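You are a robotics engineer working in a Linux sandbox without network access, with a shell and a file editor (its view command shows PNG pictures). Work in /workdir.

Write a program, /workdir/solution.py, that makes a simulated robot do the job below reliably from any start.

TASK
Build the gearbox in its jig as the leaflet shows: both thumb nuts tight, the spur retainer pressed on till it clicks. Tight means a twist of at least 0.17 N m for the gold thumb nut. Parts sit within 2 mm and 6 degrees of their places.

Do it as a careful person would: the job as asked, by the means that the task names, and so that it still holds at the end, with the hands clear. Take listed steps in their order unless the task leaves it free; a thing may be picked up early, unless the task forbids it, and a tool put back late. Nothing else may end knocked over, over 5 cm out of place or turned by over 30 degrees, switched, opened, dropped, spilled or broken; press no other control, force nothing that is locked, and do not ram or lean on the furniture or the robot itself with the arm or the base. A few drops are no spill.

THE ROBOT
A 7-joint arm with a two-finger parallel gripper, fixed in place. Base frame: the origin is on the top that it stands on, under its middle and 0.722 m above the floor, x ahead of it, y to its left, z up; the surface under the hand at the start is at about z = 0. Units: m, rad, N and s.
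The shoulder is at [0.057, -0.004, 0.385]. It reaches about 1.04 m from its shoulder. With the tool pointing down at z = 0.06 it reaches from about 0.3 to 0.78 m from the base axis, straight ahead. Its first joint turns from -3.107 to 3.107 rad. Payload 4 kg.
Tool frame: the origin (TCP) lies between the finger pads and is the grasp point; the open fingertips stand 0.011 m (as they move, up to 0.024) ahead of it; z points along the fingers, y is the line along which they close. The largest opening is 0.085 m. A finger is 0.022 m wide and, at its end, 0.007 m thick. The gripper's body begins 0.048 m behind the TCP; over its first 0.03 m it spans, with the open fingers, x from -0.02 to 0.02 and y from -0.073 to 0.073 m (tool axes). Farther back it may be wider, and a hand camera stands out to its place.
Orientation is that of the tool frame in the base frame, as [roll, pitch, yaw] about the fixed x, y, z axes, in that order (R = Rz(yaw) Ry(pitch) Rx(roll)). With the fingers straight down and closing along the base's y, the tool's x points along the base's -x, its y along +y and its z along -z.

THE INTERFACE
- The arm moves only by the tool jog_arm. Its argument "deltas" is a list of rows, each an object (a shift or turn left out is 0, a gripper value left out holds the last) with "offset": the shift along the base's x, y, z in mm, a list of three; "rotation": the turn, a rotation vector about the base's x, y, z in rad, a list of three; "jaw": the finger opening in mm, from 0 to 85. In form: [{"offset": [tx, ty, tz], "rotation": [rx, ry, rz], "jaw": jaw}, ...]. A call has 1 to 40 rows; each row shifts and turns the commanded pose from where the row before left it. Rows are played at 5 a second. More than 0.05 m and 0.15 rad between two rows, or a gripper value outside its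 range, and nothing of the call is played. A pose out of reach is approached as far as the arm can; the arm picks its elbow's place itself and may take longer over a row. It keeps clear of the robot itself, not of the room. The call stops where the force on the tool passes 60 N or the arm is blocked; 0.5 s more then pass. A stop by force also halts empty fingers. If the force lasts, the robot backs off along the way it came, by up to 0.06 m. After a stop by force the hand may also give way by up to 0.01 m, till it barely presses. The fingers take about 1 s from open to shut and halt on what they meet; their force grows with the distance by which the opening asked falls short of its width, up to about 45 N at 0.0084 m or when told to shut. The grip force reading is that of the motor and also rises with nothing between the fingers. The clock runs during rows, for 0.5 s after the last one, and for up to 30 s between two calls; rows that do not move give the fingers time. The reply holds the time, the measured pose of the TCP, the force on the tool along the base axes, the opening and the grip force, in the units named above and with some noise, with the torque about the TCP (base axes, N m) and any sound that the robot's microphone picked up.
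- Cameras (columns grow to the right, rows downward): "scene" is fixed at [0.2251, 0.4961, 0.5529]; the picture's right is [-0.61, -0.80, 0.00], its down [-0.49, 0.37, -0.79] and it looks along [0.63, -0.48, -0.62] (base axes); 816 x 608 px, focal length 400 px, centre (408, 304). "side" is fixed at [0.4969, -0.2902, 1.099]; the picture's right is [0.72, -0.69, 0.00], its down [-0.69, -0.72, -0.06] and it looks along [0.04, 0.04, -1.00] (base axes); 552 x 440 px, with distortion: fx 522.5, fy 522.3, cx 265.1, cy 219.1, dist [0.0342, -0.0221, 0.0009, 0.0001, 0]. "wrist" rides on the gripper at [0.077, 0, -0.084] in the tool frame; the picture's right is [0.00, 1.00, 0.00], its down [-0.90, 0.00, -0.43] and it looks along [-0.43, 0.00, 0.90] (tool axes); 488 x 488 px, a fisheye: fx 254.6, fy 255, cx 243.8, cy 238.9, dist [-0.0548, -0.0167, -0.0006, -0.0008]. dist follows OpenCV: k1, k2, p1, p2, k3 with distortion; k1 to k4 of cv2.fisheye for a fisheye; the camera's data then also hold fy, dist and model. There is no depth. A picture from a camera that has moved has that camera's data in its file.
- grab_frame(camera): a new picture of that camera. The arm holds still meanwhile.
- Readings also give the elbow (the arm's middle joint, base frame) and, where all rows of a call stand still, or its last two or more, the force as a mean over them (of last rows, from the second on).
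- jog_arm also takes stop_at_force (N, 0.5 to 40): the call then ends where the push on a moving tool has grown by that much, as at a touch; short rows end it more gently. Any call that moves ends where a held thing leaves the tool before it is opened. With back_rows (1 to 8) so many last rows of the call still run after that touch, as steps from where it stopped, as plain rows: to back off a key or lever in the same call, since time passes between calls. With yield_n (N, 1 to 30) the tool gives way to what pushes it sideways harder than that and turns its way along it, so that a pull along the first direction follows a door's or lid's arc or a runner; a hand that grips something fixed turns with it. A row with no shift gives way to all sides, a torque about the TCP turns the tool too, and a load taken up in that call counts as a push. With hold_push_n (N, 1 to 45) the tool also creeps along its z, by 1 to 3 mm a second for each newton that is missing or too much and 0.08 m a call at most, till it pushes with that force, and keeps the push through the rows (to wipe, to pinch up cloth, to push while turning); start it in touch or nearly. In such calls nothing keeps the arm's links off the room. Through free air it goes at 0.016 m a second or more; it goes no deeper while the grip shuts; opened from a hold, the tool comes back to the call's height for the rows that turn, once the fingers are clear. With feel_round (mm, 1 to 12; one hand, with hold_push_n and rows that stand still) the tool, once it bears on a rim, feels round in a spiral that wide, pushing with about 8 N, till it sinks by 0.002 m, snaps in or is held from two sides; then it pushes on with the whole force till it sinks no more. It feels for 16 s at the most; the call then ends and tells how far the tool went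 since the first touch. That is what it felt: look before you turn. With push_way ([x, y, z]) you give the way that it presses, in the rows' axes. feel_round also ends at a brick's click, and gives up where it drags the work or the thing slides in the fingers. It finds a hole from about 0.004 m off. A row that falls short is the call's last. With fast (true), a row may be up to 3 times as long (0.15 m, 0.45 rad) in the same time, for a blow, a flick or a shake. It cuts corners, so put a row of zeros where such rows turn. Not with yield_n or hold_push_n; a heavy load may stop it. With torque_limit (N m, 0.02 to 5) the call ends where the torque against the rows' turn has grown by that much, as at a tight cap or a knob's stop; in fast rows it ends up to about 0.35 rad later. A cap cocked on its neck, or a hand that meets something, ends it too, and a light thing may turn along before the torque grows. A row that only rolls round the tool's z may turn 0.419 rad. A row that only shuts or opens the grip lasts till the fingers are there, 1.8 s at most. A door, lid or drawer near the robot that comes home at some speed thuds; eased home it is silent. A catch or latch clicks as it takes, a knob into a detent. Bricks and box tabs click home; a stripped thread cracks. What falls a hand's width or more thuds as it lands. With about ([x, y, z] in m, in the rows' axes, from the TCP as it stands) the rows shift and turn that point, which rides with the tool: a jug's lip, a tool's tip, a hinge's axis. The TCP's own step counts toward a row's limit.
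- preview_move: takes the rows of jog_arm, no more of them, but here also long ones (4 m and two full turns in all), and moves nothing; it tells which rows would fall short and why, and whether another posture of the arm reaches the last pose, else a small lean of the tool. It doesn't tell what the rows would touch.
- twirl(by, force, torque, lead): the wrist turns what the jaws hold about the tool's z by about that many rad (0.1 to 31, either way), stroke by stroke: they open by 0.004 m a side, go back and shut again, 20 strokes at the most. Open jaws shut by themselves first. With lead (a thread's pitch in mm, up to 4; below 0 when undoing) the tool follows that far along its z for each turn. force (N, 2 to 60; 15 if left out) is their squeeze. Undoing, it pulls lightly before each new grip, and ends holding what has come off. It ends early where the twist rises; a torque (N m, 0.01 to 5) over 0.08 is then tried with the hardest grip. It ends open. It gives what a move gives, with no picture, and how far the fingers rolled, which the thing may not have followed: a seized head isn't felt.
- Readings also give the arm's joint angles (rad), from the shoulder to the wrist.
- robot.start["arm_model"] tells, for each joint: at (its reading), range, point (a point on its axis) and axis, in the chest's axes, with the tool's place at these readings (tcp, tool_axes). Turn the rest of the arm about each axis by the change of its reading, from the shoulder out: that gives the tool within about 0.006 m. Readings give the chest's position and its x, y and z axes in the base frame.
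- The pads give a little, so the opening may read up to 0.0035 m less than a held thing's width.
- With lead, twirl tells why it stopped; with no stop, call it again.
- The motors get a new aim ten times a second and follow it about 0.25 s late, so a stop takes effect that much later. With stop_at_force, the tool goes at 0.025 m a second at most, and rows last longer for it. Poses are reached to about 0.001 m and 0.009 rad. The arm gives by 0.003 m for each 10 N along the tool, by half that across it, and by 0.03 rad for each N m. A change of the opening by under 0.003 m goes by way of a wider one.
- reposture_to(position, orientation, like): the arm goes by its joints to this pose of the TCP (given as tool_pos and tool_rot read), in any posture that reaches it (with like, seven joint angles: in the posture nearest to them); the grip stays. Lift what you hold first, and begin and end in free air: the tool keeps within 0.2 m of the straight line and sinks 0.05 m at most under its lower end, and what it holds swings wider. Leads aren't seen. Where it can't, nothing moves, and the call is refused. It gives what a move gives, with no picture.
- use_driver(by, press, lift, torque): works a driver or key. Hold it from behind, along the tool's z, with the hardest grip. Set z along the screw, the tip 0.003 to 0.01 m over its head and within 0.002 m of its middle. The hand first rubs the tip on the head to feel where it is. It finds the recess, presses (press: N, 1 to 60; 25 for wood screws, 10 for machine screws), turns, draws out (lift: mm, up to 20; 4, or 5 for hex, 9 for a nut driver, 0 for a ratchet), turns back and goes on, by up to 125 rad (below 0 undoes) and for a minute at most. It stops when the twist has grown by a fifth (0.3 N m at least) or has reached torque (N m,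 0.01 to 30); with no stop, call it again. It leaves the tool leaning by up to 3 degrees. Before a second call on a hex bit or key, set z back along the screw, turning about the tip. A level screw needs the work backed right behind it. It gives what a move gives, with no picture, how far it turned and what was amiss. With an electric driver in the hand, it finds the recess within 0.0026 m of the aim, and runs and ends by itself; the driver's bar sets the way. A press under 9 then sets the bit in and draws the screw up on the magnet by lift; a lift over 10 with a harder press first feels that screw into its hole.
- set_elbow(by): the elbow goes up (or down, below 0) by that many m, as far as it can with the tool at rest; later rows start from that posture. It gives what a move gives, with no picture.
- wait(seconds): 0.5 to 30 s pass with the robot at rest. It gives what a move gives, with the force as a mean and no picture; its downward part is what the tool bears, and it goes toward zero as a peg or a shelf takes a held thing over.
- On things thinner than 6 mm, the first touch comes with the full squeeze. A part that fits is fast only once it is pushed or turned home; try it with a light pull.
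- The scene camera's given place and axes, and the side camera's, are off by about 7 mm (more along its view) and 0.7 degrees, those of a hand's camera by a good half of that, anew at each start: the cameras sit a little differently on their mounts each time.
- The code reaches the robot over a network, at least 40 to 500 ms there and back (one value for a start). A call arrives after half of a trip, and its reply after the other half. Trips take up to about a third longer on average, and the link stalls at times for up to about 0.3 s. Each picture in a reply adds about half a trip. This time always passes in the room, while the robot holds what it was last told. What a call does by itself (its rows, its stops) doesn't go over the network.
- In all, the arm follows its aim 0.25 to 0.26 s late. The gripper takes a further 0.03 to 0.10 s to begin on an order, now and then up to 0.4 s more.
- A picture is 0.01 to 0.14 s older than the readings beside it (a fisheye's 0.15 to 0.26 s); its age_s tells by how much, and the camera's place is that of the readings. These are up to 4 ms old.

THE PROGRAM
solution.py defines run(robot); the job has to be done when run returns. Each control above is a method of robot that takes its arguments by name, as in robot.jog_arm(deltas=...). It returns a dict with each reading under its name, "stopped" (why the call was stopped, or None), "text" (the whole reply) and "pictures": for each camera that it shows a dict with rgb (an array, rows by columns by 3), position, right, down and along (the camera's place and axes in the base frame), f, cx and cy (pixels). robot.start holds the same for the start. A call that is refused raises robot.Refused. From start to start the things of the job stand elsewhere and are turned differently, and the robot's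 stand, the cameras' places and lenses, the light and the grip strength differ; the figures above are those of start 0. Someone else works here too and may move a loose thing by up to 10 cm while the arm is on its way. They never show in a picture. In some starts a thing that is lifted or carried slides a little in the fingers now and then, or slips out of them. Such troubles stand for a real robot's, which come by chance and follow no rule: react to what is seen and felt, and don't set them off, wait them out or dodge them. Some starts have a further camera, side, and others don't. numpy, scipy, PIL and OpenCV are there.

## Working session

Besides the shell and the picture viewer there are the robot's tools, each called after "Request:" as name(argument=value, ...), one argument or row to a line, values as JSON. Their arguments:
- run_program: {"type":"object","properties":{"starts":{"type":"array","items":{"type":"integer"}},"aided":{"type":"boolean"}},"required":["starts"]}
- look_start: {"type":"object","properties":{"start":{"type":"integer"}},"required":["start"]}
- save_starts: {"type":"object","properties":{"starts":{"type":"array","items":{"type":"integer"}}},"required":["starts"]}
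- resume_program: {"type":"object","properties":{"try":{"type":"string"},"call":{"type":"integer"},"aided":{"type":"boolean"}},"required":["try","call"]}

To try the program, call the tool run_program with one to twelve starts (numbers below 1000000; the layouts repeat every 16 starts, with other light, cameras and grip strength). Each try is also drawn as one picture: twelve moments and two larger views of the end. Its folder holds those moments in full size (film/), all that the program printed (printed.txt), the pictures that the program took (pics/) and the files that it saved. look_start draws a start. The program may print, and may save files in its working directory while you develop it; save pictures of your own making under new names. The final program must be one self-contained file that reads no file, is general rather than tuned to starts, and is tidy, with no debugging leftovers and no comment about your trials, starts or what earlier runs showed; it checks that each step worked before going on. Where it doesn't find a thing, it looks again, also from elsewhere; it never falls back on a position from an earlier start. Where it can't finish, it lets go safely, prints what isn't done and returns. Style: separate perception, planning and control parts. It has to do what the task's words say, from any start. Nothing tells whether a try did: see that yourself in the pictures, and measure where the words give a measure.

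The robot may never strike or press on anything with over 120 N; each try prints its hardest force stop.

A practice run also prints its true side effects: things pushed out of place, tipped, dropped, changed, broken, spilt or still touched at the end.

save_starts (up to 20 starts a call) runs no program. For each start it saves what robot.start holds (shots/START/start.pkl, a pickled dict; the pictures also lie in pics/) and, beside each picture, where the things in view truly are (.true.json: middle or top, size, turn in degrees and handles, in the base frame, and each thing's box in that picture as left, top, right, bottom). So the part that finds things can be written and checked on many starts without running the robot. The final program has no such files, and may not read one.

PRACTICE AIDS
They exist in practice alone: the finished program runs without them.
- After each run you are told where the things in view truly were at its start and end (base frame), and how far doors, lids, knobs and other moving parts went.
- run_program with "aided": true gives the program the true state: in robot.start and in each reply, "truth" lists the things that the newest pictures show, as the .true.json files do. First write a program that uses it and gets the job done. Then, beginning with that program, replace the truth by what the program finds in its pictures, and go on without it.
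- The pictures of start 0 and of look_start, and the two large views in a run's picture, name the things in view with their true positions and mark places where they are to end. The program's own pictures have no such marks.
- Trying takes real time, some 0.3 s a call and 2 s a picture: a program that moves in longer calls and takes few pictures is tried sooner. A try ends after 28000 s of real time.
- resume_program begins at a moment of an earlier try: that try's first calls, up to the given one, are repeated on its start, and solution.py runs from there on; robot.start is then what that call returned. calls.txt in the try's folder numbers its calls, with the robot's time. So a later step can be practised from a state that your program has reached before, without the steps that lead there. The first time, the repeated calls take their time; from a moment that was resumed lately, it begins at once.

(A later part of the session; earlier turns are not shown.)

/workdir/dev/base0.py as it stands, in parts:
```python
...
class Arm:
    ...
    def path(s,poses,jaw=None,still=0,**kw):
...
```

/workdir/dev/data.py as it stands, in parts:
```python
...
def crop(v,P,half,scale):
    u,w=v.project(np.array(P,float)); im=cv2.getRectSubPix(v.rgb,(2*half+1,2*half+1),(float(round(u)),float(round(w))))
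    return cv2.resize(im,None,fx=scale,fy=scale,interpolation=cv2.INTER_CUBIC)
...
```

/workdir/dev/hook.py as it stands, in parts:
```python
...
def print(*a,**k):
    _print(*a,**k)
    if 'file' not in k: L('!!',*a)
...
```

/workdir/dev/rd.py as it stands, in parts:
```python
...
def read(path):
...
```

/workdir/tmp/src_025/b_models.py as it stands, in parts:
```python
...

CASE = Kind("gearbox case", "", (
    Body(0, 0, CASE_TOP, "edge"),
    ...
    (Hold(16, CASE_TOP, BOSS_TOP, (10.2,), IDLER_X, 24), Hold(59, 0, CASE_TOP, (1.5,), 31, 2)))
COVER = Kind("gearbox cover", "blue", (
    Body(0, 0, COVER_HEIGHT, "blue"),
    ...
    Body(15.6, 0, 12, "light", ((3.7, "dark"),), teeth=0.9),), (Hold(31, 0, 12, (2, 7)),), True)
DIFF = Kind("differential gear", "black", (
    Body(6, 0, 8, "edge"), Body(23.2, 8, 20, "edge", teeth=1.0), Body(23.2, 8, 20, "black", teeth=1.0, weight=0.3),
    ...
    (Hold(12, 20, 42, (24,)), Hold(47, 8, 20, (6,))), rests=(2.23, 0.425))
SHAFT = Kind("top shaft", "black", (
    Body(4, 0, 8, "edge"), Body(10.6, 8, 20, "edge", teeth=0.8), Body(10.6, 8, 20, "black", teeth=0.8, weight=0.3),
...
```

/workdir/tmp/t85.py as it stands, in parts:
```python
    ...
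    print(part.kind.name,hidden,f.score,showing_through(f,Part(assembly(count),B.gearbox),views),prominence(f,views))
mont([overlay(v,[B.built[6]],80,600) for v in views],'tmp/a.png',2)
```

View /workdir/runs/025_start105/film.png

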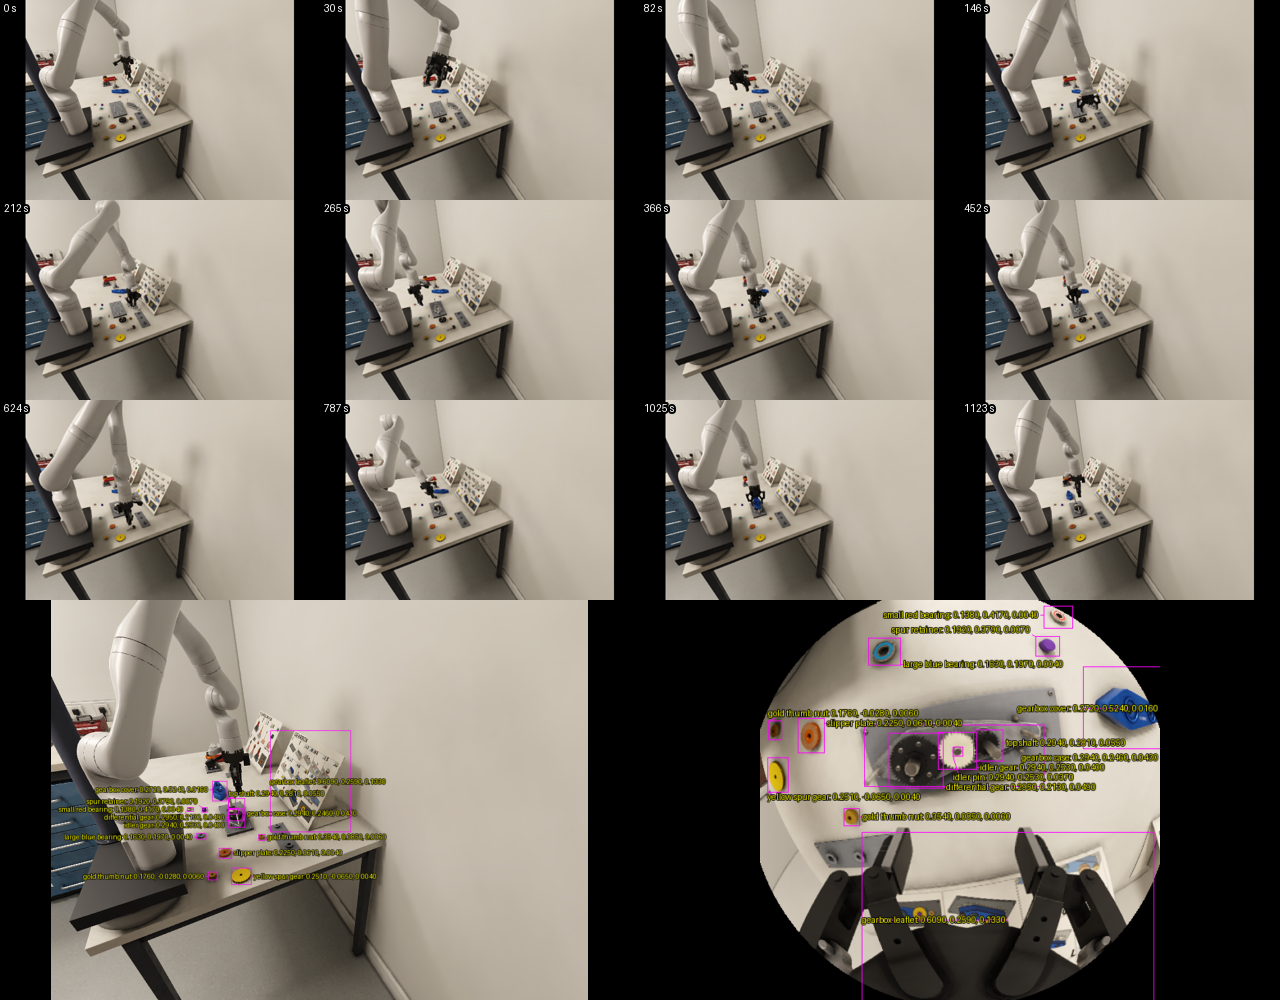

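```bash
cd /workdir && cat dev/rd.py dev/data.py | head -120; cat src/t_fitter.py
```

```text
import sys; sys.path.insert(0,'/workdir/dev')
from data import *
def read(path):
    f=open(path+'/shots.pkl','rb'); R=[]
    while True:
        try: R.append(pickle.load(f))
        except Exception: break
    cam=Camera(R[0]['pic']); M=[r for r in R if 'mount' in r]; info=M[-1] if M else {}; info['start']=R[0]['start']
    if M: cam.remount(Pose(*info['mount']))
    V=[]
    for r in R:
        if 'png' in r:
            v=View(cam,cv2.imdecode(r['png'],1),Pose(r['p'],r['R']),r['opening']); v.rec=r; v.tag=r['tag']; v.n=r['n']; V.append(v)
    return info,V
def bench_at(info,v):
    s=v.rec['state']; B=Bench(()); B.jig=Pose(*info['jig']); B.obstacles,B.fixtures,B.bare_table=info['ob'],info['fx'],info['bare']
    B.screws=info.get('screws',B.jig(at_height(JIG_PLATE-6*np.sign(JIG_PLATE),0)))
    B.parts=[Part(KINDS[n],p and Pose(*p),sc,d) for n,p,sc,d in s['parts']]; B.built=[B.parts[i] for i in s['built']]
    held=None
    if s['held']:
        i,h,p,R=s['held']; held=(B.parts[i],Grip(B.parts[i].kind.holds[h],Pose(p,R)))
    return B,held
def truth_of(v,part):
    c=part.pose(part.kind.height/2*UP); T=[t for t in v.rec['truth'] or [] if t['name']==part.kind.name]
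    return min(T,key=lambda t:norm(np.array(t['centre'])*1000-c)) if T else None
import sys,pickle,time,glob; sys.path.insert(0,'/workdir/dev')
from sol import *
from mont import mont
np.set_printoptions(precision=2,suppress=True,linewidth=200)
def load(path):
    info,log=pickle.load(open(path+'/shots.pkl','rb')); cam=Camera(info['pic']); cam.remount(Pose(*info['mount']))
    V=[]
    for l in log:
        v=View(cam,l['rgb'],Pose(l['p'],l['R']),l['opening']); v.tag=l['tag']; v.rec=l; V.append(v)
    return info,Pose(*info['jig']),V
def crop(v,P,half,scale):
    u,w=v.project(np.array(P,float)); im=cv2.getRectSubPix(v.rgb,(2*half+1,2*half+1),(float(round(u)),float(round(w))))
    return cv2.resize(im,None,fx=scale,fy=scale,interpolation=cv2.INTER_CUBIC)
RUNS=['runs/010_start0']+[f'runs/011_start{s}' for s in (1,2,3,5,6,7,9,10,11,13,14)]
KINDS={k.name:k for k in (CASE,COVER,BLUE_BEARING,RED_BEARING,PIN,IDLER,DIFF,SHAFT,NUT,SLIPPER,SPUR,RETAINER)}
def overlay(v,parts,half,size,centre=None):
    c=v.project(parts[0].pose(parts[0].kind.height/2*UP) if centre is None else centre).round(); sc=size/(2*half+1)
    im=cv2.resize(cv2.getRectSubPix(v.rgb,(2*half+1,2*half+1),tuple(map(float,c))),(size,size),interpolation=cv2.INTER_CUBIC)
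    for p in parts:
        cues,pts,*_=p.edges(v.pose.p); ok=~p.hides(pts,v.pose.p)
        for cue,q in zip(cues[ok],(v.project(pts[ok])-c+half+.5)*sc-.5): cv2.circle(im,tuple(int(round(a*8)) for a in q),8,(0,255,0) if cue=='edge' else (255,0,255),-1,cv2.LINE_AA,3)
    return im
# ======================================================================================
# Control: handling the parts
# ======================================================================================

NUT_PITCH = 1.0
# Squeeze and torque for each round of strokes; less torque once the pads are found to slip.
NUT_ROUNDS = [(20, 0.25)] * 2 + [(45, 0.25)] + [(45, 0.21)] * 2 + [(45, 0.19)] * 2
LIGHT_PUSH, RETAINER_PUSH = 9.0, 30.0


class Fitter:
    """Fetches the parts and builds them in."""

    def __init__(self, arm, bench, scout):
        self.arm, self.bench, self.scout = arm, bench, scout
        self.part = self.grip = None    # what is in the hand

    @property
    def held_pose(self):
        return self.arm.tool @ self.grip.pose.inverse()

    def build(self):
        """Does the steps of the leaflet, trying again where something goes wrong."""
        patience = dict.fromkeys(STEPS, 12.0)
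        while len(self.bench.built) < len(STEPS):
            step = STEPS[len(self.bench.built)]
            if patience[step] <= 0:
                raise Trouble(f"the {step.kind.name} could not be built in")
            patience[step] -= self.attempt(step)

    def attempt(self, step):
        """One go at a step; gives how much patience it has cost."""
        part = self.choose(step.kind)
        try:
            if part.score < LIKELY and not self.scout.search(part):
                part.disturbed = True
                raise Lost("it was not found")
            if self.advance(part, step):
                self.bench.built.append(part)
                self.arm.shunned.clear()
                self.arm.heard_click = False
            return 0.5
        except Trouble as trouble:
            print(f"{step.kind.name}: {trouble}")
            part.setbacks += 1
            self.empty_hand()
            return trouble.cost

    def choose(self, kind):
        """The handiest loose part of a kind."""
        def bother(part):
            if part.pose is None:
                return 3000
            hemmed_in = distances(part.cloud, self.bench.cloud(part)).min() < 5
            return norm(part.middle - self.bench.jig.p) + 1000 * (hemmed_in + part.setbacks // 2)

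        return min((part for part in self.bench.parts if part.kind is kind and part not in self.bench.built),
                   key=lambda part: (not part.disturbed, bother(part)))

    def advance(self, part, step):
        """Works on a part; True if it is then built in, False if it has only been made handier."""
        place, over = self.scout.measure_place(step), np.inf
        if not is_in_place(part, place, step.proud):
            transfer = self.fetch(part, place)
            if not transfer.building:
                self.set_down([transfer.goal])
                return False
            over = self.seat(step, transfer.goal)
            self.scout.check_seated(part)
        home = Pose(at_height(part.pose.p, place.p[2]), place.R)
        if step.kind is NUT:
            self.tighten(part, home)
        if step.proud or over > SEATED:
            self.press_home(part, home)
        return True

    def fetch(self, wanted, place):
        """Picks up a part, or one that is in its way; gives the plan for it."""
        arm, scout = self.arm, self.scout
        for _ in range(4):
            transfer = plan_move(self.bench, scout.space, wanted, place, arm.tool)
            if transfer is None:
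                break
            part, hold, hand = transfer.part, transfer.grip.hold, transfer.source @ transfer.grip.pose
            part.pose = transfer.source
            arm.jaw(hold.opening)
            arm.travel(hand.shifted(-STANDOFF * hand.axis), scout.space())
            if not scout.confirm(part):
                part.score = 0.0
                scout.search(part)
                raise Trouble(f"the {part.kind.name} is not where it was seen")
            hand = part.pose @ transfer.grip.pose
            if grip_penalty(scout.space(part), hand, hold, -hand.axis) < np.inf:
                self.take(part, hold, hand)
                return transfer
        arm.shunned.clear()
        wanted.score, wanted.misses = 0.0, wanted.misses + 1
        raise Trouble("there is no room to take hold of it")

    def take(self, part, hold, hand):
        arm, standoff = self.arm, self.arm.aim
        reached = arm.creep(hand) or arm.tool.is_near(hand, 1.5, 0.05)
        if not (reached and arm.grasp(hold)):
            part.score, part.disturbed, part.misses = 0.0, True, part.misses + 1
            arm.shunned += [] if reached else [hand]
            arm.jaw(hold.opening)
            arm.line(standoff)
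            raise Trouble("the fingers did not get hold of it" if reached else "the hand met something on the way")
        self.part, self.grip = part, closed_grip(hold, part.pose.inverse() @ arm.tool)
        part.handled, part.misses = True, 0
        space, boxes = self.scout.space(part), np.array([*hand_boxes(hold.width), *load_boxes(part.kind, self.grip)])
        ways = [way for way in (UP, -hand.axis) if posture(hand.shifted(STANDOFF * way)) is not None]
        way = max(ways, key=lambda way: min(space.gaps(hand.shifted(STANDOFF * way), boxes).min(), 10))
        arm.shift(STANDOFF * way, step=12)
        if self.bench.level_at(part.middle) and space.gaps(arm.aim, boxes).min() < 1:     # still on a shaft
            arm.shift(STANDOFF * UP, step=12)

    def carry(self, goal, height):
        """Brings the held part to a height over a pose; False if a long part has swung far in the fingers."""
        arm, part, grip = self.arm, self.part, self.grip
        arm.travel((goal @ grip.pose).shifted(height * UP), self.scout.space(part), load_boxes(part.kind, grip))
        if part.kind.is_round:
            return True
        fit = fit_held(Part(part.kind, self.held_pose), arm.look(), arm.tool(grip.pinch))
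        swing = fit.pose.angle_to(self.held_pose)
        if swing < 0.15:
            self.grip = Grip(grip.hold, fit.pose.inverse() @ arm.tool)
        return swing < 0.15

    def let_go(self):
        arm = self.arm
        self.part.pose, hold = self.held_pose, self.grip.hold
        self.part = self.grip = None
        arm.jaw(hold.opening - 2)
        arm.shift(STANDOFF * UP, step=12)

    def set_down(self, goals):
        """Leaves the held part on the table in one of the poses."""
        arm, part = self.arm, self.part
        goal = plan_handhold(self.scout.space(part), goals, self.grip, arm.tool, False)[1] or goals[0]
        self.carry(goal, 35)
        arm.touch((goal @ self.grip.pose).shifted(-8 * UP))
        self.let_go()
        part.pose, part.score, part.disturbed = Pose(at_height(part.pose.p, goal.p[2]), goal.R), 0.0, False

    def put_aside(self):
        self.set_down(next(resting_places(self.bench, self.scout.space(self.part), self.part)) or [self.part.pose])

    def empty_hand(self):
        """After a trouble, sets down what is still held or notes where it fell."""
        for _ in range(4):
            if self.part is None or not self.arm.held_width:
                break
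            try:
                self.put_aside()
            except Trouble as trouble:
                print(f"{self.part.kind.name}: {trouble}")
        if self.part is not None:
            part, came_from = self.part, self.arm.came_from.p - self.arm.tool.p
            if self.arm.held_width:
                self.arm.touch(Pose(at_height(self.arm.tool.p, 0), self.arm.tool.R))
            self.let_go()
            part.pose = level_pose(*(part.pose.p + came_from / 2)[:2], 0, part.pose.yaw)
            part.score, part.disturbed, self.scout.gearbox_views = 0.0, True, []

    def seat(self, step, goal):
        """Puts the held part into its place and lets go; gives how far over its place it was felt to stop."""
        arm, part = self.arm, self.part
        entry = goal.shifted(step.entry * UP)
        if not self.carry(entry, 20):
            raise Trouble("it has swung in the fingers")
        hover, hand, self.scout.gearbox_views = arm.aim, goal @ self.grip.pose, []
        arm.creep(hand.shifted((step.entry + 5) * UP), 0.35)
        self.sink(hand, step.proud)
        *aside, over = arm.tool.p - hand.p
        missed_thread = step.kind is NUT and over < SEATED
        missed_boss = step.kind is PIN and norm(aside) > 3
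        if missed_thread or missed_boss or over > step.guided:
            arm.line(Pose(at_height(arm.aim.p, hover.p[2]), arm.aim.R), step=5)
            if missed_thread:
                self.put_aside()
                part.pose, part.score = part.pose @ overturned(NUT), CERTAIN
            raise Trouble("it is upside down" if missed_thread else "it did not go into its place")
        self.let_go()
        part.pose = goal.shifted(at_height(np.array(aside) / 2, step.proud * (over > SEATED)))
        return over

    def sink(self, hand, proud):
        """Lowers the held part, feeling for the way in where it catches more than `proud` of its place."""
        arm = self.arm
        arm.touch(hand.shifted(-3 * UP))
        for _ in range(3):
            caught_at = arm.tool.p[2]
            if caught_at - hand.p[2] < proud + SEATED:
                break
            arm.press(LIGHT_PUSH, feel_round=3)
            arm.shift(3 * UP)
            arm.touch(Pose(at_height(arm.tool.p, hand.p[2] - 3), arm.tool.R), 5)
            if arm.tool.p[2] > caught_at - 1.5:
                break

    def stand_over(self, part, home, grip, opening):
        """Brings the empty hand over a part; gives the tool pose of that grip once the part is home."""
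        arm = self.arm
        pose = plan_handhold(self.scout.space(part), spins(home), grip, arm.tool, True)[1]
        if pose is None:
            raise Unreachable("there is no room for the hand over it")
        hand, self.scout.gearbox_views = pose @ grip.pose, []
        arm.jaw(opening)
        if not arm.tool.is_near(hand.shifted(STANDOFF * UP), 15, 0.3):
            arm.travel(hand.shifted(STANDOFF * UP), self.scout.space())
        return hand

    def tighten(self, nut, home):
        """Spins a nut down its stud until it takes the full torque."""
        arm, grip = self.arm, min(grips(NUT), key=lambda option: option[0])[1]
        opening, nut.score = grip.hold.opening, 0.0
        hand = self.stand_over(nut, home, grip, opening)
        for squeeze, torque in NUT_ROUNDS:
            if abs(arm.joints[6]) > 3.0:        # from the wrist's end, a stroke would drag the hand aside
                arm.shift(STANDOFF * UP, step=6)
                hand = self.stand_over(nut, home, grip, opening)
            upright = rot(np.cross(arm.tool.axis, -UP)) @ arm.tool.R     # keeps the roll that the strokes left
            if not arm.creep(Pose(hand.p + 3 * UP, upright), 0.8):
                break
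            arm.call("twirl", by=20, force=squeeze, torque=torque, lead=NUT_PITCH)
            if "stopped" in arm.reply["text"]:
                break
        outcome = arm.reply["text"]
        arm.jaw(opening)
        arm.shift(STANDOFF * UP, step=12)
        if "rose to the torque" not in outcome:
            raise Trouble("it did not come tight")

    def press_home(self, part, home):
        """Presses on a part with the fingertips and feels whether it stands at its right height."""
        arm, (top, grip) = self.arm, pressing_grip(part.kind, home, self.bench.cloud(part))
        hand = self.stand_over(part, top, grip, grip.hold.width)
        arm.creep(hand.shifted(10 * UP), 1.0)
        arm.touch(hand.shifted(-4 * UP))
        arm.press(RETAINER_PUSH if part.kind is RETAINER else LIGHT_PUSH)
        if arm.tool.p[2] - hand.p[2] > SEATED:
            arm.press(2 * LIGHT_PUSH, feel_round=2)
        over = arm.tool.p[2] - hand.p[2]
        arm.shift(STANDOFF * UP, step=12)
        part.pose, part.score = home.shifted(over * UP), CERTAIN * (over > -SEATED - 1)
        if over > SEATED or not part.score:
            raise Trouble("it does not stand at its right height")
        if part.kind is RETAINER and not arm.heard_click:
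            raise Trouble("it did not click")
```

```bash
cd /workdir && python dev/scan.py 025 2>&1 | cut -c1-200 | grep -v "start105" | head -120
```

```text
96 2:feel | 6: place shift [-0.3 -0.5 0. ]  | 7:slid[-0.7 0.1 -1.8] tilt 0 | 7:feel | 9:it did not come tight | 10: place shift [-0.4 0.4 0. ]  | 10:feel | 11: place shift [-0.6 -0.3 0. ]  | 11:feel |
97 map: REFUSED reposture_to [0.046431715422983 | map: REFUSED reposture_to [0.044404015892150 | map: REFUSED reposture_to [0.022744715569619 | map: REFUSED reposture_to [0.028284493710339 | map: REFU
98 0:feel | 7:it slipped out of the finger x2 | 7:insF | 7:slid[-1. 0.2 3.4] tilt 6 | 7:swing 6 | 8:feel | 10: place shift [ 0.6 -0. 0. ]  | 10:feel | 11: place shift [ 0.3 -1.4 0. ]  | 11:feel | 14:T
99 1:feel | 7:feel | 8:feel | 9:feel | 10: place shift [0.8 0.3 0. ]  | 10:feel | 11: place shift [ 0.5 -0.8 0. ]  | 11:slid[-1.7 0. 0. ] tilt 1 | 11:feel | 14:The gearbox is built.
100 1:feel | 3:slid[-1.5 0. -0.9] tilt 8 | 3:feel | 7:feel | 9:feel | 11: place shift [-0.2 -0.6 0. ]  | 11:feel | 12: place shift [ 0.1 -0.8 0. ]  | 14: place shift [-0. -0.7 0. ]  | 14:The gearbox i
101 3:feel | 7:slid[ 1. 0.1 -2.8] tilt 5 | 7:feel | 7:slid[-0.1 -0. 1.7] tilt 0 | 8:feel | 13: place shift [-0.6 -0.1 0. ]  | 14: place shift [-0.3 0.5 0. ]  | 14:The gearbox is built.
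102 1:it slipped out of the finger | 1:insF | 1:slid[0.1 0.2 1.7] tilt 180 | 3:confi s0.5 [ 1.7 -0.2 -0.3] | 3:slid[-1.2 0.2 -1.1] tilt 2 | 7:feel | 13: place shift [ 0.5 -0.5 0. ]  | 14:The gearbox i
103 1:feel | 2:feel | 10: place shift [1. 0.3 0. ]  | 11:feel | 13: place shift [0.7 0.3 0. ]  | 14:The gearbox is built.
104 0:slid[-0.6 0.3 -1.6] tilt 0 | 0:feel | 2:feel | 6: place shift [ 0.2 -0.6 0. ]  | 7:slid[ 0.3 -0.7 -3. ] tilt 0 | 7:feel | 9:feel | 10: place shift [0.3 0.6 0. ]  | 10:feel | 11: place shift [-1.
105 1:it slipped out of the finger x2 | 1:insF | 2:it slipped out of the finger | 6:confi s0.55 [ 1.7 -0.4  1.5] | 6:it slipped out of the finger | 6:insF | 6:slid[0.5 0.1 1.6] tilt 99 | 6:confi s0.65
106 4: place shift [-0.3 -0.5 0. ]  | 7:slid[-0.2 1.8 -2.7] tilt 0 | 7:feel | 8:feel | 11: place shift [0.3 0.8 0. ]  | 12: place shift [-0.1 0.6 0. ]  | 13: place shift [0. 0.7 0. ]  | 14:The gearbox
107 3:confi s0.43 [ 1.7  1.  -0.3] | 3:slid[ 0.9 0.2 -3.1] tilt 2 | 3:feel | 5:slid[-0.2 0.8 3.8] tilt 3 | 7:slid[-0.5 2.4 -3.1] tilt 0 | 7:feel | 8:feel | 9:it slipped out of the finger | 9:feel | 10
```

```bash
cd /workdir && cat > tmp/t90.py <<'E'
import sys; sys.path.insert(0,'dev')
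from rd import *
info,V=read('runs/025_start105')
ims=[]
for n in (84,85,87,88,89,90,91,92,93,94,97,98):
    v=V[n]
    im=crop(v,[295,259,50],110,1.8)
    cv2.putText(im,'#%d %s'%(n,v.tag[:20]),(4,14),0,.5,(255,0,0),1)
    ims.append(im)
    print(n,v.rec['t'],v.rec['call'],[(t['name'],np.array(t['centre'])*1000,t['tilt'],t['yaw']) for t in v.rec['truth'] if t['name'] in('gearbox case','top shaft','gearbox cover','differential gear')])
cv2.imwrite('tmp/a.png',np.vstack([np.hstack(ims[i:i+4]) for i in (0,4,8)])[...,::-1])
E
python tmp/t90.py; sed -n 1,400p src/b_models.py
```

```text
84 890.5 475 [('gearbox case', array([295., 259.,  38.]), 0, -90.0), ('top shaft', array([295., 294.,  52.]), 0, -78.0), ('differential gear', array([294., 226.,  42.]), 0, -29.0), ('gearbox cover', array([381., 561.,  16.]), 0, -27.0)]
85 894.9 479 [('gearbox case', array([295., 259.,  38.]), 0, -90.0), ('top shaft', array([295., 294.,  52.]), 0, -78.0), ('differential gear', array([294., 226.,  42.]), 0, -29.0), ('gearbox cover', array([381., 561.,  16.]), 0, -27.0)]
87 925.8 497 [('gearbox case', array([295., 259.,  38.]), 0, -90.0), ('top shaft', array([295., 294.,  52.]), 0, -78.0), ('differential gear', array([294., 226.,  42.]), 0, -29.0), ('gearbox cover', array([295., 259., 118.]), 1, -90.0)]
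88 970.0 515 [('gearbox case', array([296., 259.,  38.]), 0, -89.0), ('top shaft', array([296., 294.,  52.]), 1, -76.0), ('differential gear', array([296., 226.,  42.]), 0, -28.0), ('gearbox cover', array([300., 258.,  72.]), 6, -92.0)]
89 975.2 519 [('gearbox case', array([296., 259.,  38.]), 0, -89.0), ('top shaft', array([296., 294.,  52.]), 1, -76.0), ('differential gear', array([296., 226.,  42.]), 0, -28.0), ('gearbox cover', array([300., 258.,  72.]), 6, -92.0)]
90 979.3 522 [('gearbox case', array([296., 259.,  38.]), 0, -89.0), ('top shaft', array([296., 294.,  52.]), 1, -76.0), ('differential gear', array([296., 226.,  42.]), 0, -28.0), ('gearbox cover', array([300., 258.,  72.]), 6, -92.0)]
91 982.8 525 [('gearbox case', array([296., 259.,  38.]), 0, -89.0), ('top shaft', array([296., 294.,  52.]), 1, -76.0), ('differential gear', array([296., 226.,  42.]), 0, -28.0), ('gearbox cover', array([300., 258.,  72.]), 6, -92.0)]
92 1001.3 528 [('gearbox case', array([296., 259.,  38.]), 0, -89.0), ('top shaft', array([296., 294.,  52.]), 1, -76.0), ('differential gear', array([296., 226.,  42.]), 0, -28.0), ('gearbox cover', array([300., 258.,  72.]), 6, -92.0)]
93 1015.8 532 [('gearbox case', array([296., 259.,  38.]), 0, -89.0), ('top shaft', array([296., 294.,  52.]), 1, -76.0), ('differential gear', array([296., 226.,  42.]), 0, -28.0), ('gearbox cover', array([300., 258.,  72.]), 6, -92.0)]
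94 1032.1 542 [('gearbox case', array([294., 246.,  43.]), 4, -89.0), ('top shaft', array([294., 281.,  55.]), 4, -76.0), ('differential gear', array([295., 213.,  49.]), 4, -26.0), ('gearbox cover', array([271., 525.,  41.]), 18, -90.0)]
97 1058.8 555 [('gearbox case', array([294., 246.,  43.]), 4, -89.0), ('top shaft', array([294., 281.,  55.]), 4, -76.0), ('differential gear', array([295., 213.,  49.]), 4, -26.0), ('gearbox cover', array([272., 524.,  16.]), 0, -91.0)]
98 1065.0 559 [('gearbox case', array([294., 246.,  43.]), 4, -89.0), ('top shaft', array([294., 281.,  55.]), 4, -76.0), ('differential gear', array([295., 213.,  49.]), 4, -26.0), ('gearbox cover', array([272., 524.,  16.]), 0, -91.0)]
# ======================================================================================
# Models: the kit and the robot
# ======================================================================================

HALF_OUTLINE = np.array([[85.5, 1.9], [84.4, 5.2], [81.2, 7.9], [42.3, 28.0], [33.1, 29.5],
                         [-42.7, 17.0], [-78.1, 8.9], [-82.6, 7.2], [-85.4, 2.7]])
OUTLINE = np.r_[HALF_OUTLINE, HALF_OUTLINE[::-1] * [1, -1]]   # of case, cover and the line on the jig
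JIG_PLATE, JIG_HEIGHT = rectangle(222, 94), 12.0
JIG_PINS = [(x, y * side, 0) for x, y in ((-91, 0), (-58, 17), (62, 24), (91, 0)) for side in (-1, 1)]
JIG_CLOUD = joined([prism_points(JIG_PLATE, -JIG_HEIGHT, 0, 4.5), *(cylinder_points(4, 0, 8, 4) + p for p in JIG_PINS)])
RACK_PLATE, RACK_HEIGHT, RACK_BOSSES = rectangle(183, 59), 5.0, np.outer([-54.5, 11.7, 69.6], X)
RACK_CLOUD = joined([prism_points(RACK_PLATE, 0, RACK_HEIGHT, 4.5),
                     *(cylinder_points(11.5, RACK_HEIGHT, 13, 4) + p for p in RACK_BOSSES)])
SHAFT_X, IDLER_X, DIFF_X, STUD_X = -34.0, -7.0, 33.0, 77.0     # stations along the case
CASE_TOP, BOSS_TOP, STUD_TOP, COVER_HEIGHT = 9.0, 17.0, 51.0, 27.0


@dataclass(frozen=True)
class Body:
    """An upright cylinder in a part's frame or, with no radius, the OUTLINE prism.

    `cue` tells how its inside differs from its outside in a picture: a colour ("-" before it where
    the colour is outside), "dark", "light" or just "edge". `rings` are (radius, cue) on its end faces.
    """
    radius: float
    low: float
    high: float
    cue: str
    rings: tuple = ()
    x: float = 0.0
    teeth: float = 0.0          # how far they stand out of the radius
    hollow: bool = False
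    weight: float = 1.0         # of its edges in a fit

    @cached_property
    def rim(self):
        """Points round the body at z = 0, and the outward normals there."""
        if not self.radius:
            return tuple(at_height(flat, 0) for flat in along_polygon(OUTLINE, 4.0))
        outward = spokes(int(max(16, 2.4 * self.radius)))
        return outward * self.radius + self.x * X, outward

    def hides(self, points, eye):
        """Which points lie behind the body, seen from `eye`."""
        rim, outward = self.rim
        normals = np.r_[outward[::2], [UP, -UP]]
        limits = np.r_[(rim * outward).sum(1)[::2] - 0.03 * self.radius, self.high, -self.low] - 0.2
        closing = (eye - points) @ normals.T + 1e-9
        crossing = (limits - points @ normals.T) / closing
        return np.where(closing < 0, crossing, 0).max(1) < np.where(closing > 0, crossing, 1).min(1)


@dataclass(frozen=True)
class Hold:
    """A place for the fingers: two upright lines on a part, `width` apart, from `low` to `high`."""
    width: float
    low: float = 0.0
    high: float = 0.0
    tips: tuple = ()            # heights for the fingertips over the part's foot, the best first
    x: float = 0.0
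    sides: int = 1              # from how many sides a part that isn't round can be taken here
    firm: float = 8.0           # the length of contact at which the part can't swing between the pads
    loose: bool = False         # a pinch across the part as it lies, which may turn it

    @property
    def opening(self):
        return self.width + (6 if self.loose else 10)


@dataclass(frozen=True, eq=False)
class Kind:
    """A kind of part. Its frame has the origin under its middle and z up, as it is built in."""
    name: str
    colour: str
    bodies: tuple
    holds: tuple
    reversible: bool = False    # the same either way up
    rests: tuple = (np.pi / 2,)     # the tilts at which it can lie once it has fallen over

    @cached_property
    def height(self):
        return max(body.high for body in self.bodies)

    @cached_property
    def is_round(self):
        return all(body.radius for body in self.bodies)

    @cached_property
    def widest(self):
        return max(self.bodies, key=lambda body: body.radius or np.inf)

    @cached_property
    def radius(self):
        return self.widest.radius + self.widest.teeth or OUTLINE.max()

    @cached_property
    def middle(self):
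        return (self.widest.low + self.widest.high) / 2 * UP

    @cached_property
    def cloud(self):
        return np.concatenate([cylinder_points(b.radius + b.teeth, b.low, b.high, 3.5) + b.x * X if b.radius
                               else prism_points(OUTLINE, -0.1, b.high, 4.5) for b in self.bodies])


CASE = Kind("gearbox case", "", (
    Body(0, 0, CASE_TOP, "edge"),
    Body(14.1, CASE_TOP, 12.8, "light", ((11.6, "dark"),), SHAFT_X),
    Body(17.1, CASE_TOP, 12.8, "light", ((14.6, "dark"),), DIFF_X),
    Body(8, CASE_TOP, BOSS_TOP, "light", ((4.0, "dark"),), IDLER_X),
    *(Body(3, CASE_TOP, STUD_TOP, "edge", (), x) for x in (-STUD_X, STUD_X))),
    (Hold(16, CASE_TOP, BOSS_TOP, (10.2,), IDLER_X, 24), Hold(59, 0, CASE_TOP, (1.5,), 31, 2)))
COVER = Kind("gearbox cover", "blue", (
    Body(0, 0, COVER_HEIGHT, "blue"),
    Body(14.2, COVER_HEIGHT, 31, "edge", (), SHAFT_X, hollow=True),
    Body(17.2, COVER_HEIGHT, 31, "edge", (), DIFF_X, hollow=True),
    *(Body(radius, COVER_HEIGHT, COVER_HEIGHT, "dark", (), x)
      for x, radius in ((-STUD_X, 3), (SHAFT_X, 5.4), (DIFF_X, 7.3), (STUD_X, 3)))),
    (Hold(59, 0, COVER_HEIGHT, (2, 5, 10, 14), 31, 2, 25),), rests=(np.pi,))
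BLUE_BEARING = Kind("large blue bearing", "cyan", (
    Body(14, 0, 8, "edge", ((11.8, "cyan"), (8.0, "-cyan"), (6.4, "dark"))),), (Hold(28, 0, 8, (3.0, 1.5)),), True)
RED_BEARING = Kind("small red bearing", "red", (
    Body(11, 0, 8, "edge", ((9.1, "red"), (5.7, "-red"), (3.9, "dark"))),), (Hold(22, 0, 8, (3.0, 1.5)),), True)
PIN = Kind("idler pin", "", (Body(3.8, 0.6, 21.4, "edge"),), (Hold(8, 0, 22, (9.5, 14, 1.5)),), True)
IDLER = Kind("idler gear", "", (
    Body(15.6, 0, 12, "light", ((3.7, "dark"),), teeth=0.9),), (Hold(31, 0, 12, (2, 7)),), True)
DIFF = Kind("differential gear", "black", (
    Body(6, 0, 8, "edge"), Body(23.2, 8, 20, "edge", teeth=1.0), Body(23.2, 8, 20, "black", teeth=1.0, weight=0.3),
    Body(6, 20, 41.2, "edge"), Body(5.2, 42, 42, "edge", weight=4.0)),
    (Hold(12, 20, 42, (24,)), Hold(47, 8, 20, (6,))), rests=(2.23, 0.425))
SHAFT = Kind("top shaft", "black", (
    Body(4, 0, 8, "edge"), Body(10.6, 8, 20, "edge", teeth=0.8), Body(10.6, 8, 20, "black", teeth=0.8, weight=0.3),
    Body(3.9, 20, 61.6, "edge")),
    (Hold(8, 20, 62, (35, 24, 48)),), rests=(1.73,))
NUT = Kind("gold thumb nut", "gold", (
    Body(7.6, 0, 2.4, "gold", ((2.9, "dark"),)), Body(10.4, 2.4, 12, "gold", ((2.9, "dark"),), teeth=0.5)),
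    (Hold(22, 2.4, 12, (3,)),), rests=(np.pi / 2, np.pi))
SLIPPER = Kind("slipper plate", "orange", (
    Body(18.7, 0, 8, "orange", ((3.7, "dark"),)),), (Hold(38, 0, 8, (1.5,)),), True)
SPUR = Kind("yellow spur gear", "yellow", (
    Body(27, 0, 8, "yellow", ((3.7, "dark"),), teeth=0.9),), (Hold(53, 0, 8, (1.5,)),), True)
RETAINER = Kind("spur retainer", "purple", (
    Body(4, 0, 0, "dark"), Body(7.7, 0, 14, "purple", teeth=0.5)), (Hold(16.5, 0, 14, (3,)),), rests=(np.pi / 2, np.pi))
COVER_TOP = Kind("top of the cover", "", tuple(body for body in COVER.bodies if body.radius > 4), ())
RACK_BOSS = Kind("boss of the rack", "", (Body(10.4, RACK_HEIGHT, 13, "edge", ((4.5, "dark"),)),), ())


@dataclass(frozen=True, eq=False)
class Step:
    """A part's place: its station along the case and the height of its foot over the jig."""
    kind: Kind
    x: float
    z: float
    entry: float                # how far over its place it first meets other parts
    guided: float               # how far over its place it can be let go without falling off
    proud: float = 0.0          # how far over its place it rests until it is fastened


STEPS = (Step(CASE, 0, 0, 9, 5.5),
         Step(BLUE_BEARING, DIFF_X, 9, 4, 5.5), Step(RED_BEARING, SHAFT_X, 9, 4, 5.5),
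         Step(PIN, IDLER_X, 9, 8, 5), Step(IDLER, IDLER_X, 17, 14, 10),
         Step(DIFF, DIFF_X, 9, 12, 5), Step(SHAFT, SHAFT_X, 9, 12, 5),
         Step(COVER, 0, 9, 62, 37),
         Step(NUT, STUD_X, 36, 15, 11, 6), Step(NUT, -STUD_X, 36, 15, 11, 6),
         Step(BLUE_BEARING, DIFF_X, 36, 15, 10), Step(RED_BEARING, SHAFT_X, 36, 35, 30),
         Step(SLIPPER, SHAFT_X, 44, 27, 22), Step(SPUR, SHAFT_X, 52, 19, 14),
         Step(RETAINER, SHAFT_X, 60, 11, 8, 4))


@lru_cache
def assembly(count, station=None):
    """The gearbox after so many steps, or just the round parts on one of its stations, as one part."""
    steps = [step for step in STEPS[:count] if station is None or step.kind.is_round and step.x == station]
    return Kind("gearbox", "", tuple(replace(body, x=body.x + step.x, low=body.low + step.z, high=body.high + step.z)
                                     for step in steps for body in step.kind.bodies), ())


LEAFLET_WIDTH = 422.0
CEILING = 280.0                                                # nothing on the table stands taller
BACK_WALL = np.mgrid[-1000:1000:30, 410:411, 0:750:30].reshape(3, -1).T     # behind the leaflets, in the jig's frame
SHOULDER = np.array([60.0, 0.0, 385.0])
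UPPER_ARM, FOREARM, HAND = 421.0, 314.5, 310.0
OPEN, PAD_HALF_WIDTH = 85.0, 11.0
NOMINAL_MOUNT = Pose((77, 0, -84), rot(-0.445 * Y) @ rot(np.pi / 2 * UP))
ROBOT_STAND = joined([prism_points(rectangle(220, 345) + [17, 45], 65, 102, 12), cylinder_points(108, 0, 65, 15),
                      cylinder_points(50, 100, 400, 15) + at_height(SHOULDER, 0),
                      cylinder_points(30, 100, 400, 15) + [-55, 170, 0]])
ROBOT_MARGIN = joined([cylinder_points(140, 200, 750, 30) + at_height(SHOULDER, 0),     # where the arm won't go
                       cylinder_points(90, 100, 750, 30) + [-55, 170, 0]])


def tip_reach(opening):
    """How far the fingertips stand ahead of the TCP."""
    return np.interp(opening, [0, 10, 20, 30, 40, 50, 60, 70, 85],
                     [24.0, 24.4, 24.2, 23.5, 22.4, 20.8, 18.9, 16.2, 10.9])


@lru_cache
def hand_boxes(opening, closing_to=None):
    """The hand as boxes (low corner, high corner) in the tool frame, from the fingertips back."""
    inner = opening if closing_to is None else closing_to
    gap, half, tip, heel = inner / 2, opening / 2, tip_reach(inner), -70 - 0.28 * opening
    links = zip(np.linspace(half + 31, min(61 + half / 4, 67), 4)[1:], np.linspace(tip - 53, heel + 5, 4))
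    finger = np.array([[[-11, gap, tip - 9], [11, half + 7.5, tip]],
                       [[-11, gap, tip - 42], [11, half + 14, tip - 7]],
                       [[-19, gap, heel], [19, half + 31, tip - 41]],
                       *([[-14, gap, heel], [14, y, z]] for y, z in links)])
    body = [[[-20, -46, -100], [20, 46, -50]], [[-39, -39, -240], [39, 39, -95]],
            [[-57, -22, -132], [-35, 22, -81]], [[35, -17, -130], [108, 17, -78]],
            [[35, -47, -177], [82, 47, -133]], [[-55, -55, -360], [55, 55, -240]]]
    return np.r_[np.stack([finger, np.sort(finger * [1, -1, 1], axis=1)], 1).reshape(-1, 2, 3), body]


HAND_CLEARANCES = np.r_[[1.5] * 12, [6.0] * 6]                  # for each of these boxes
```

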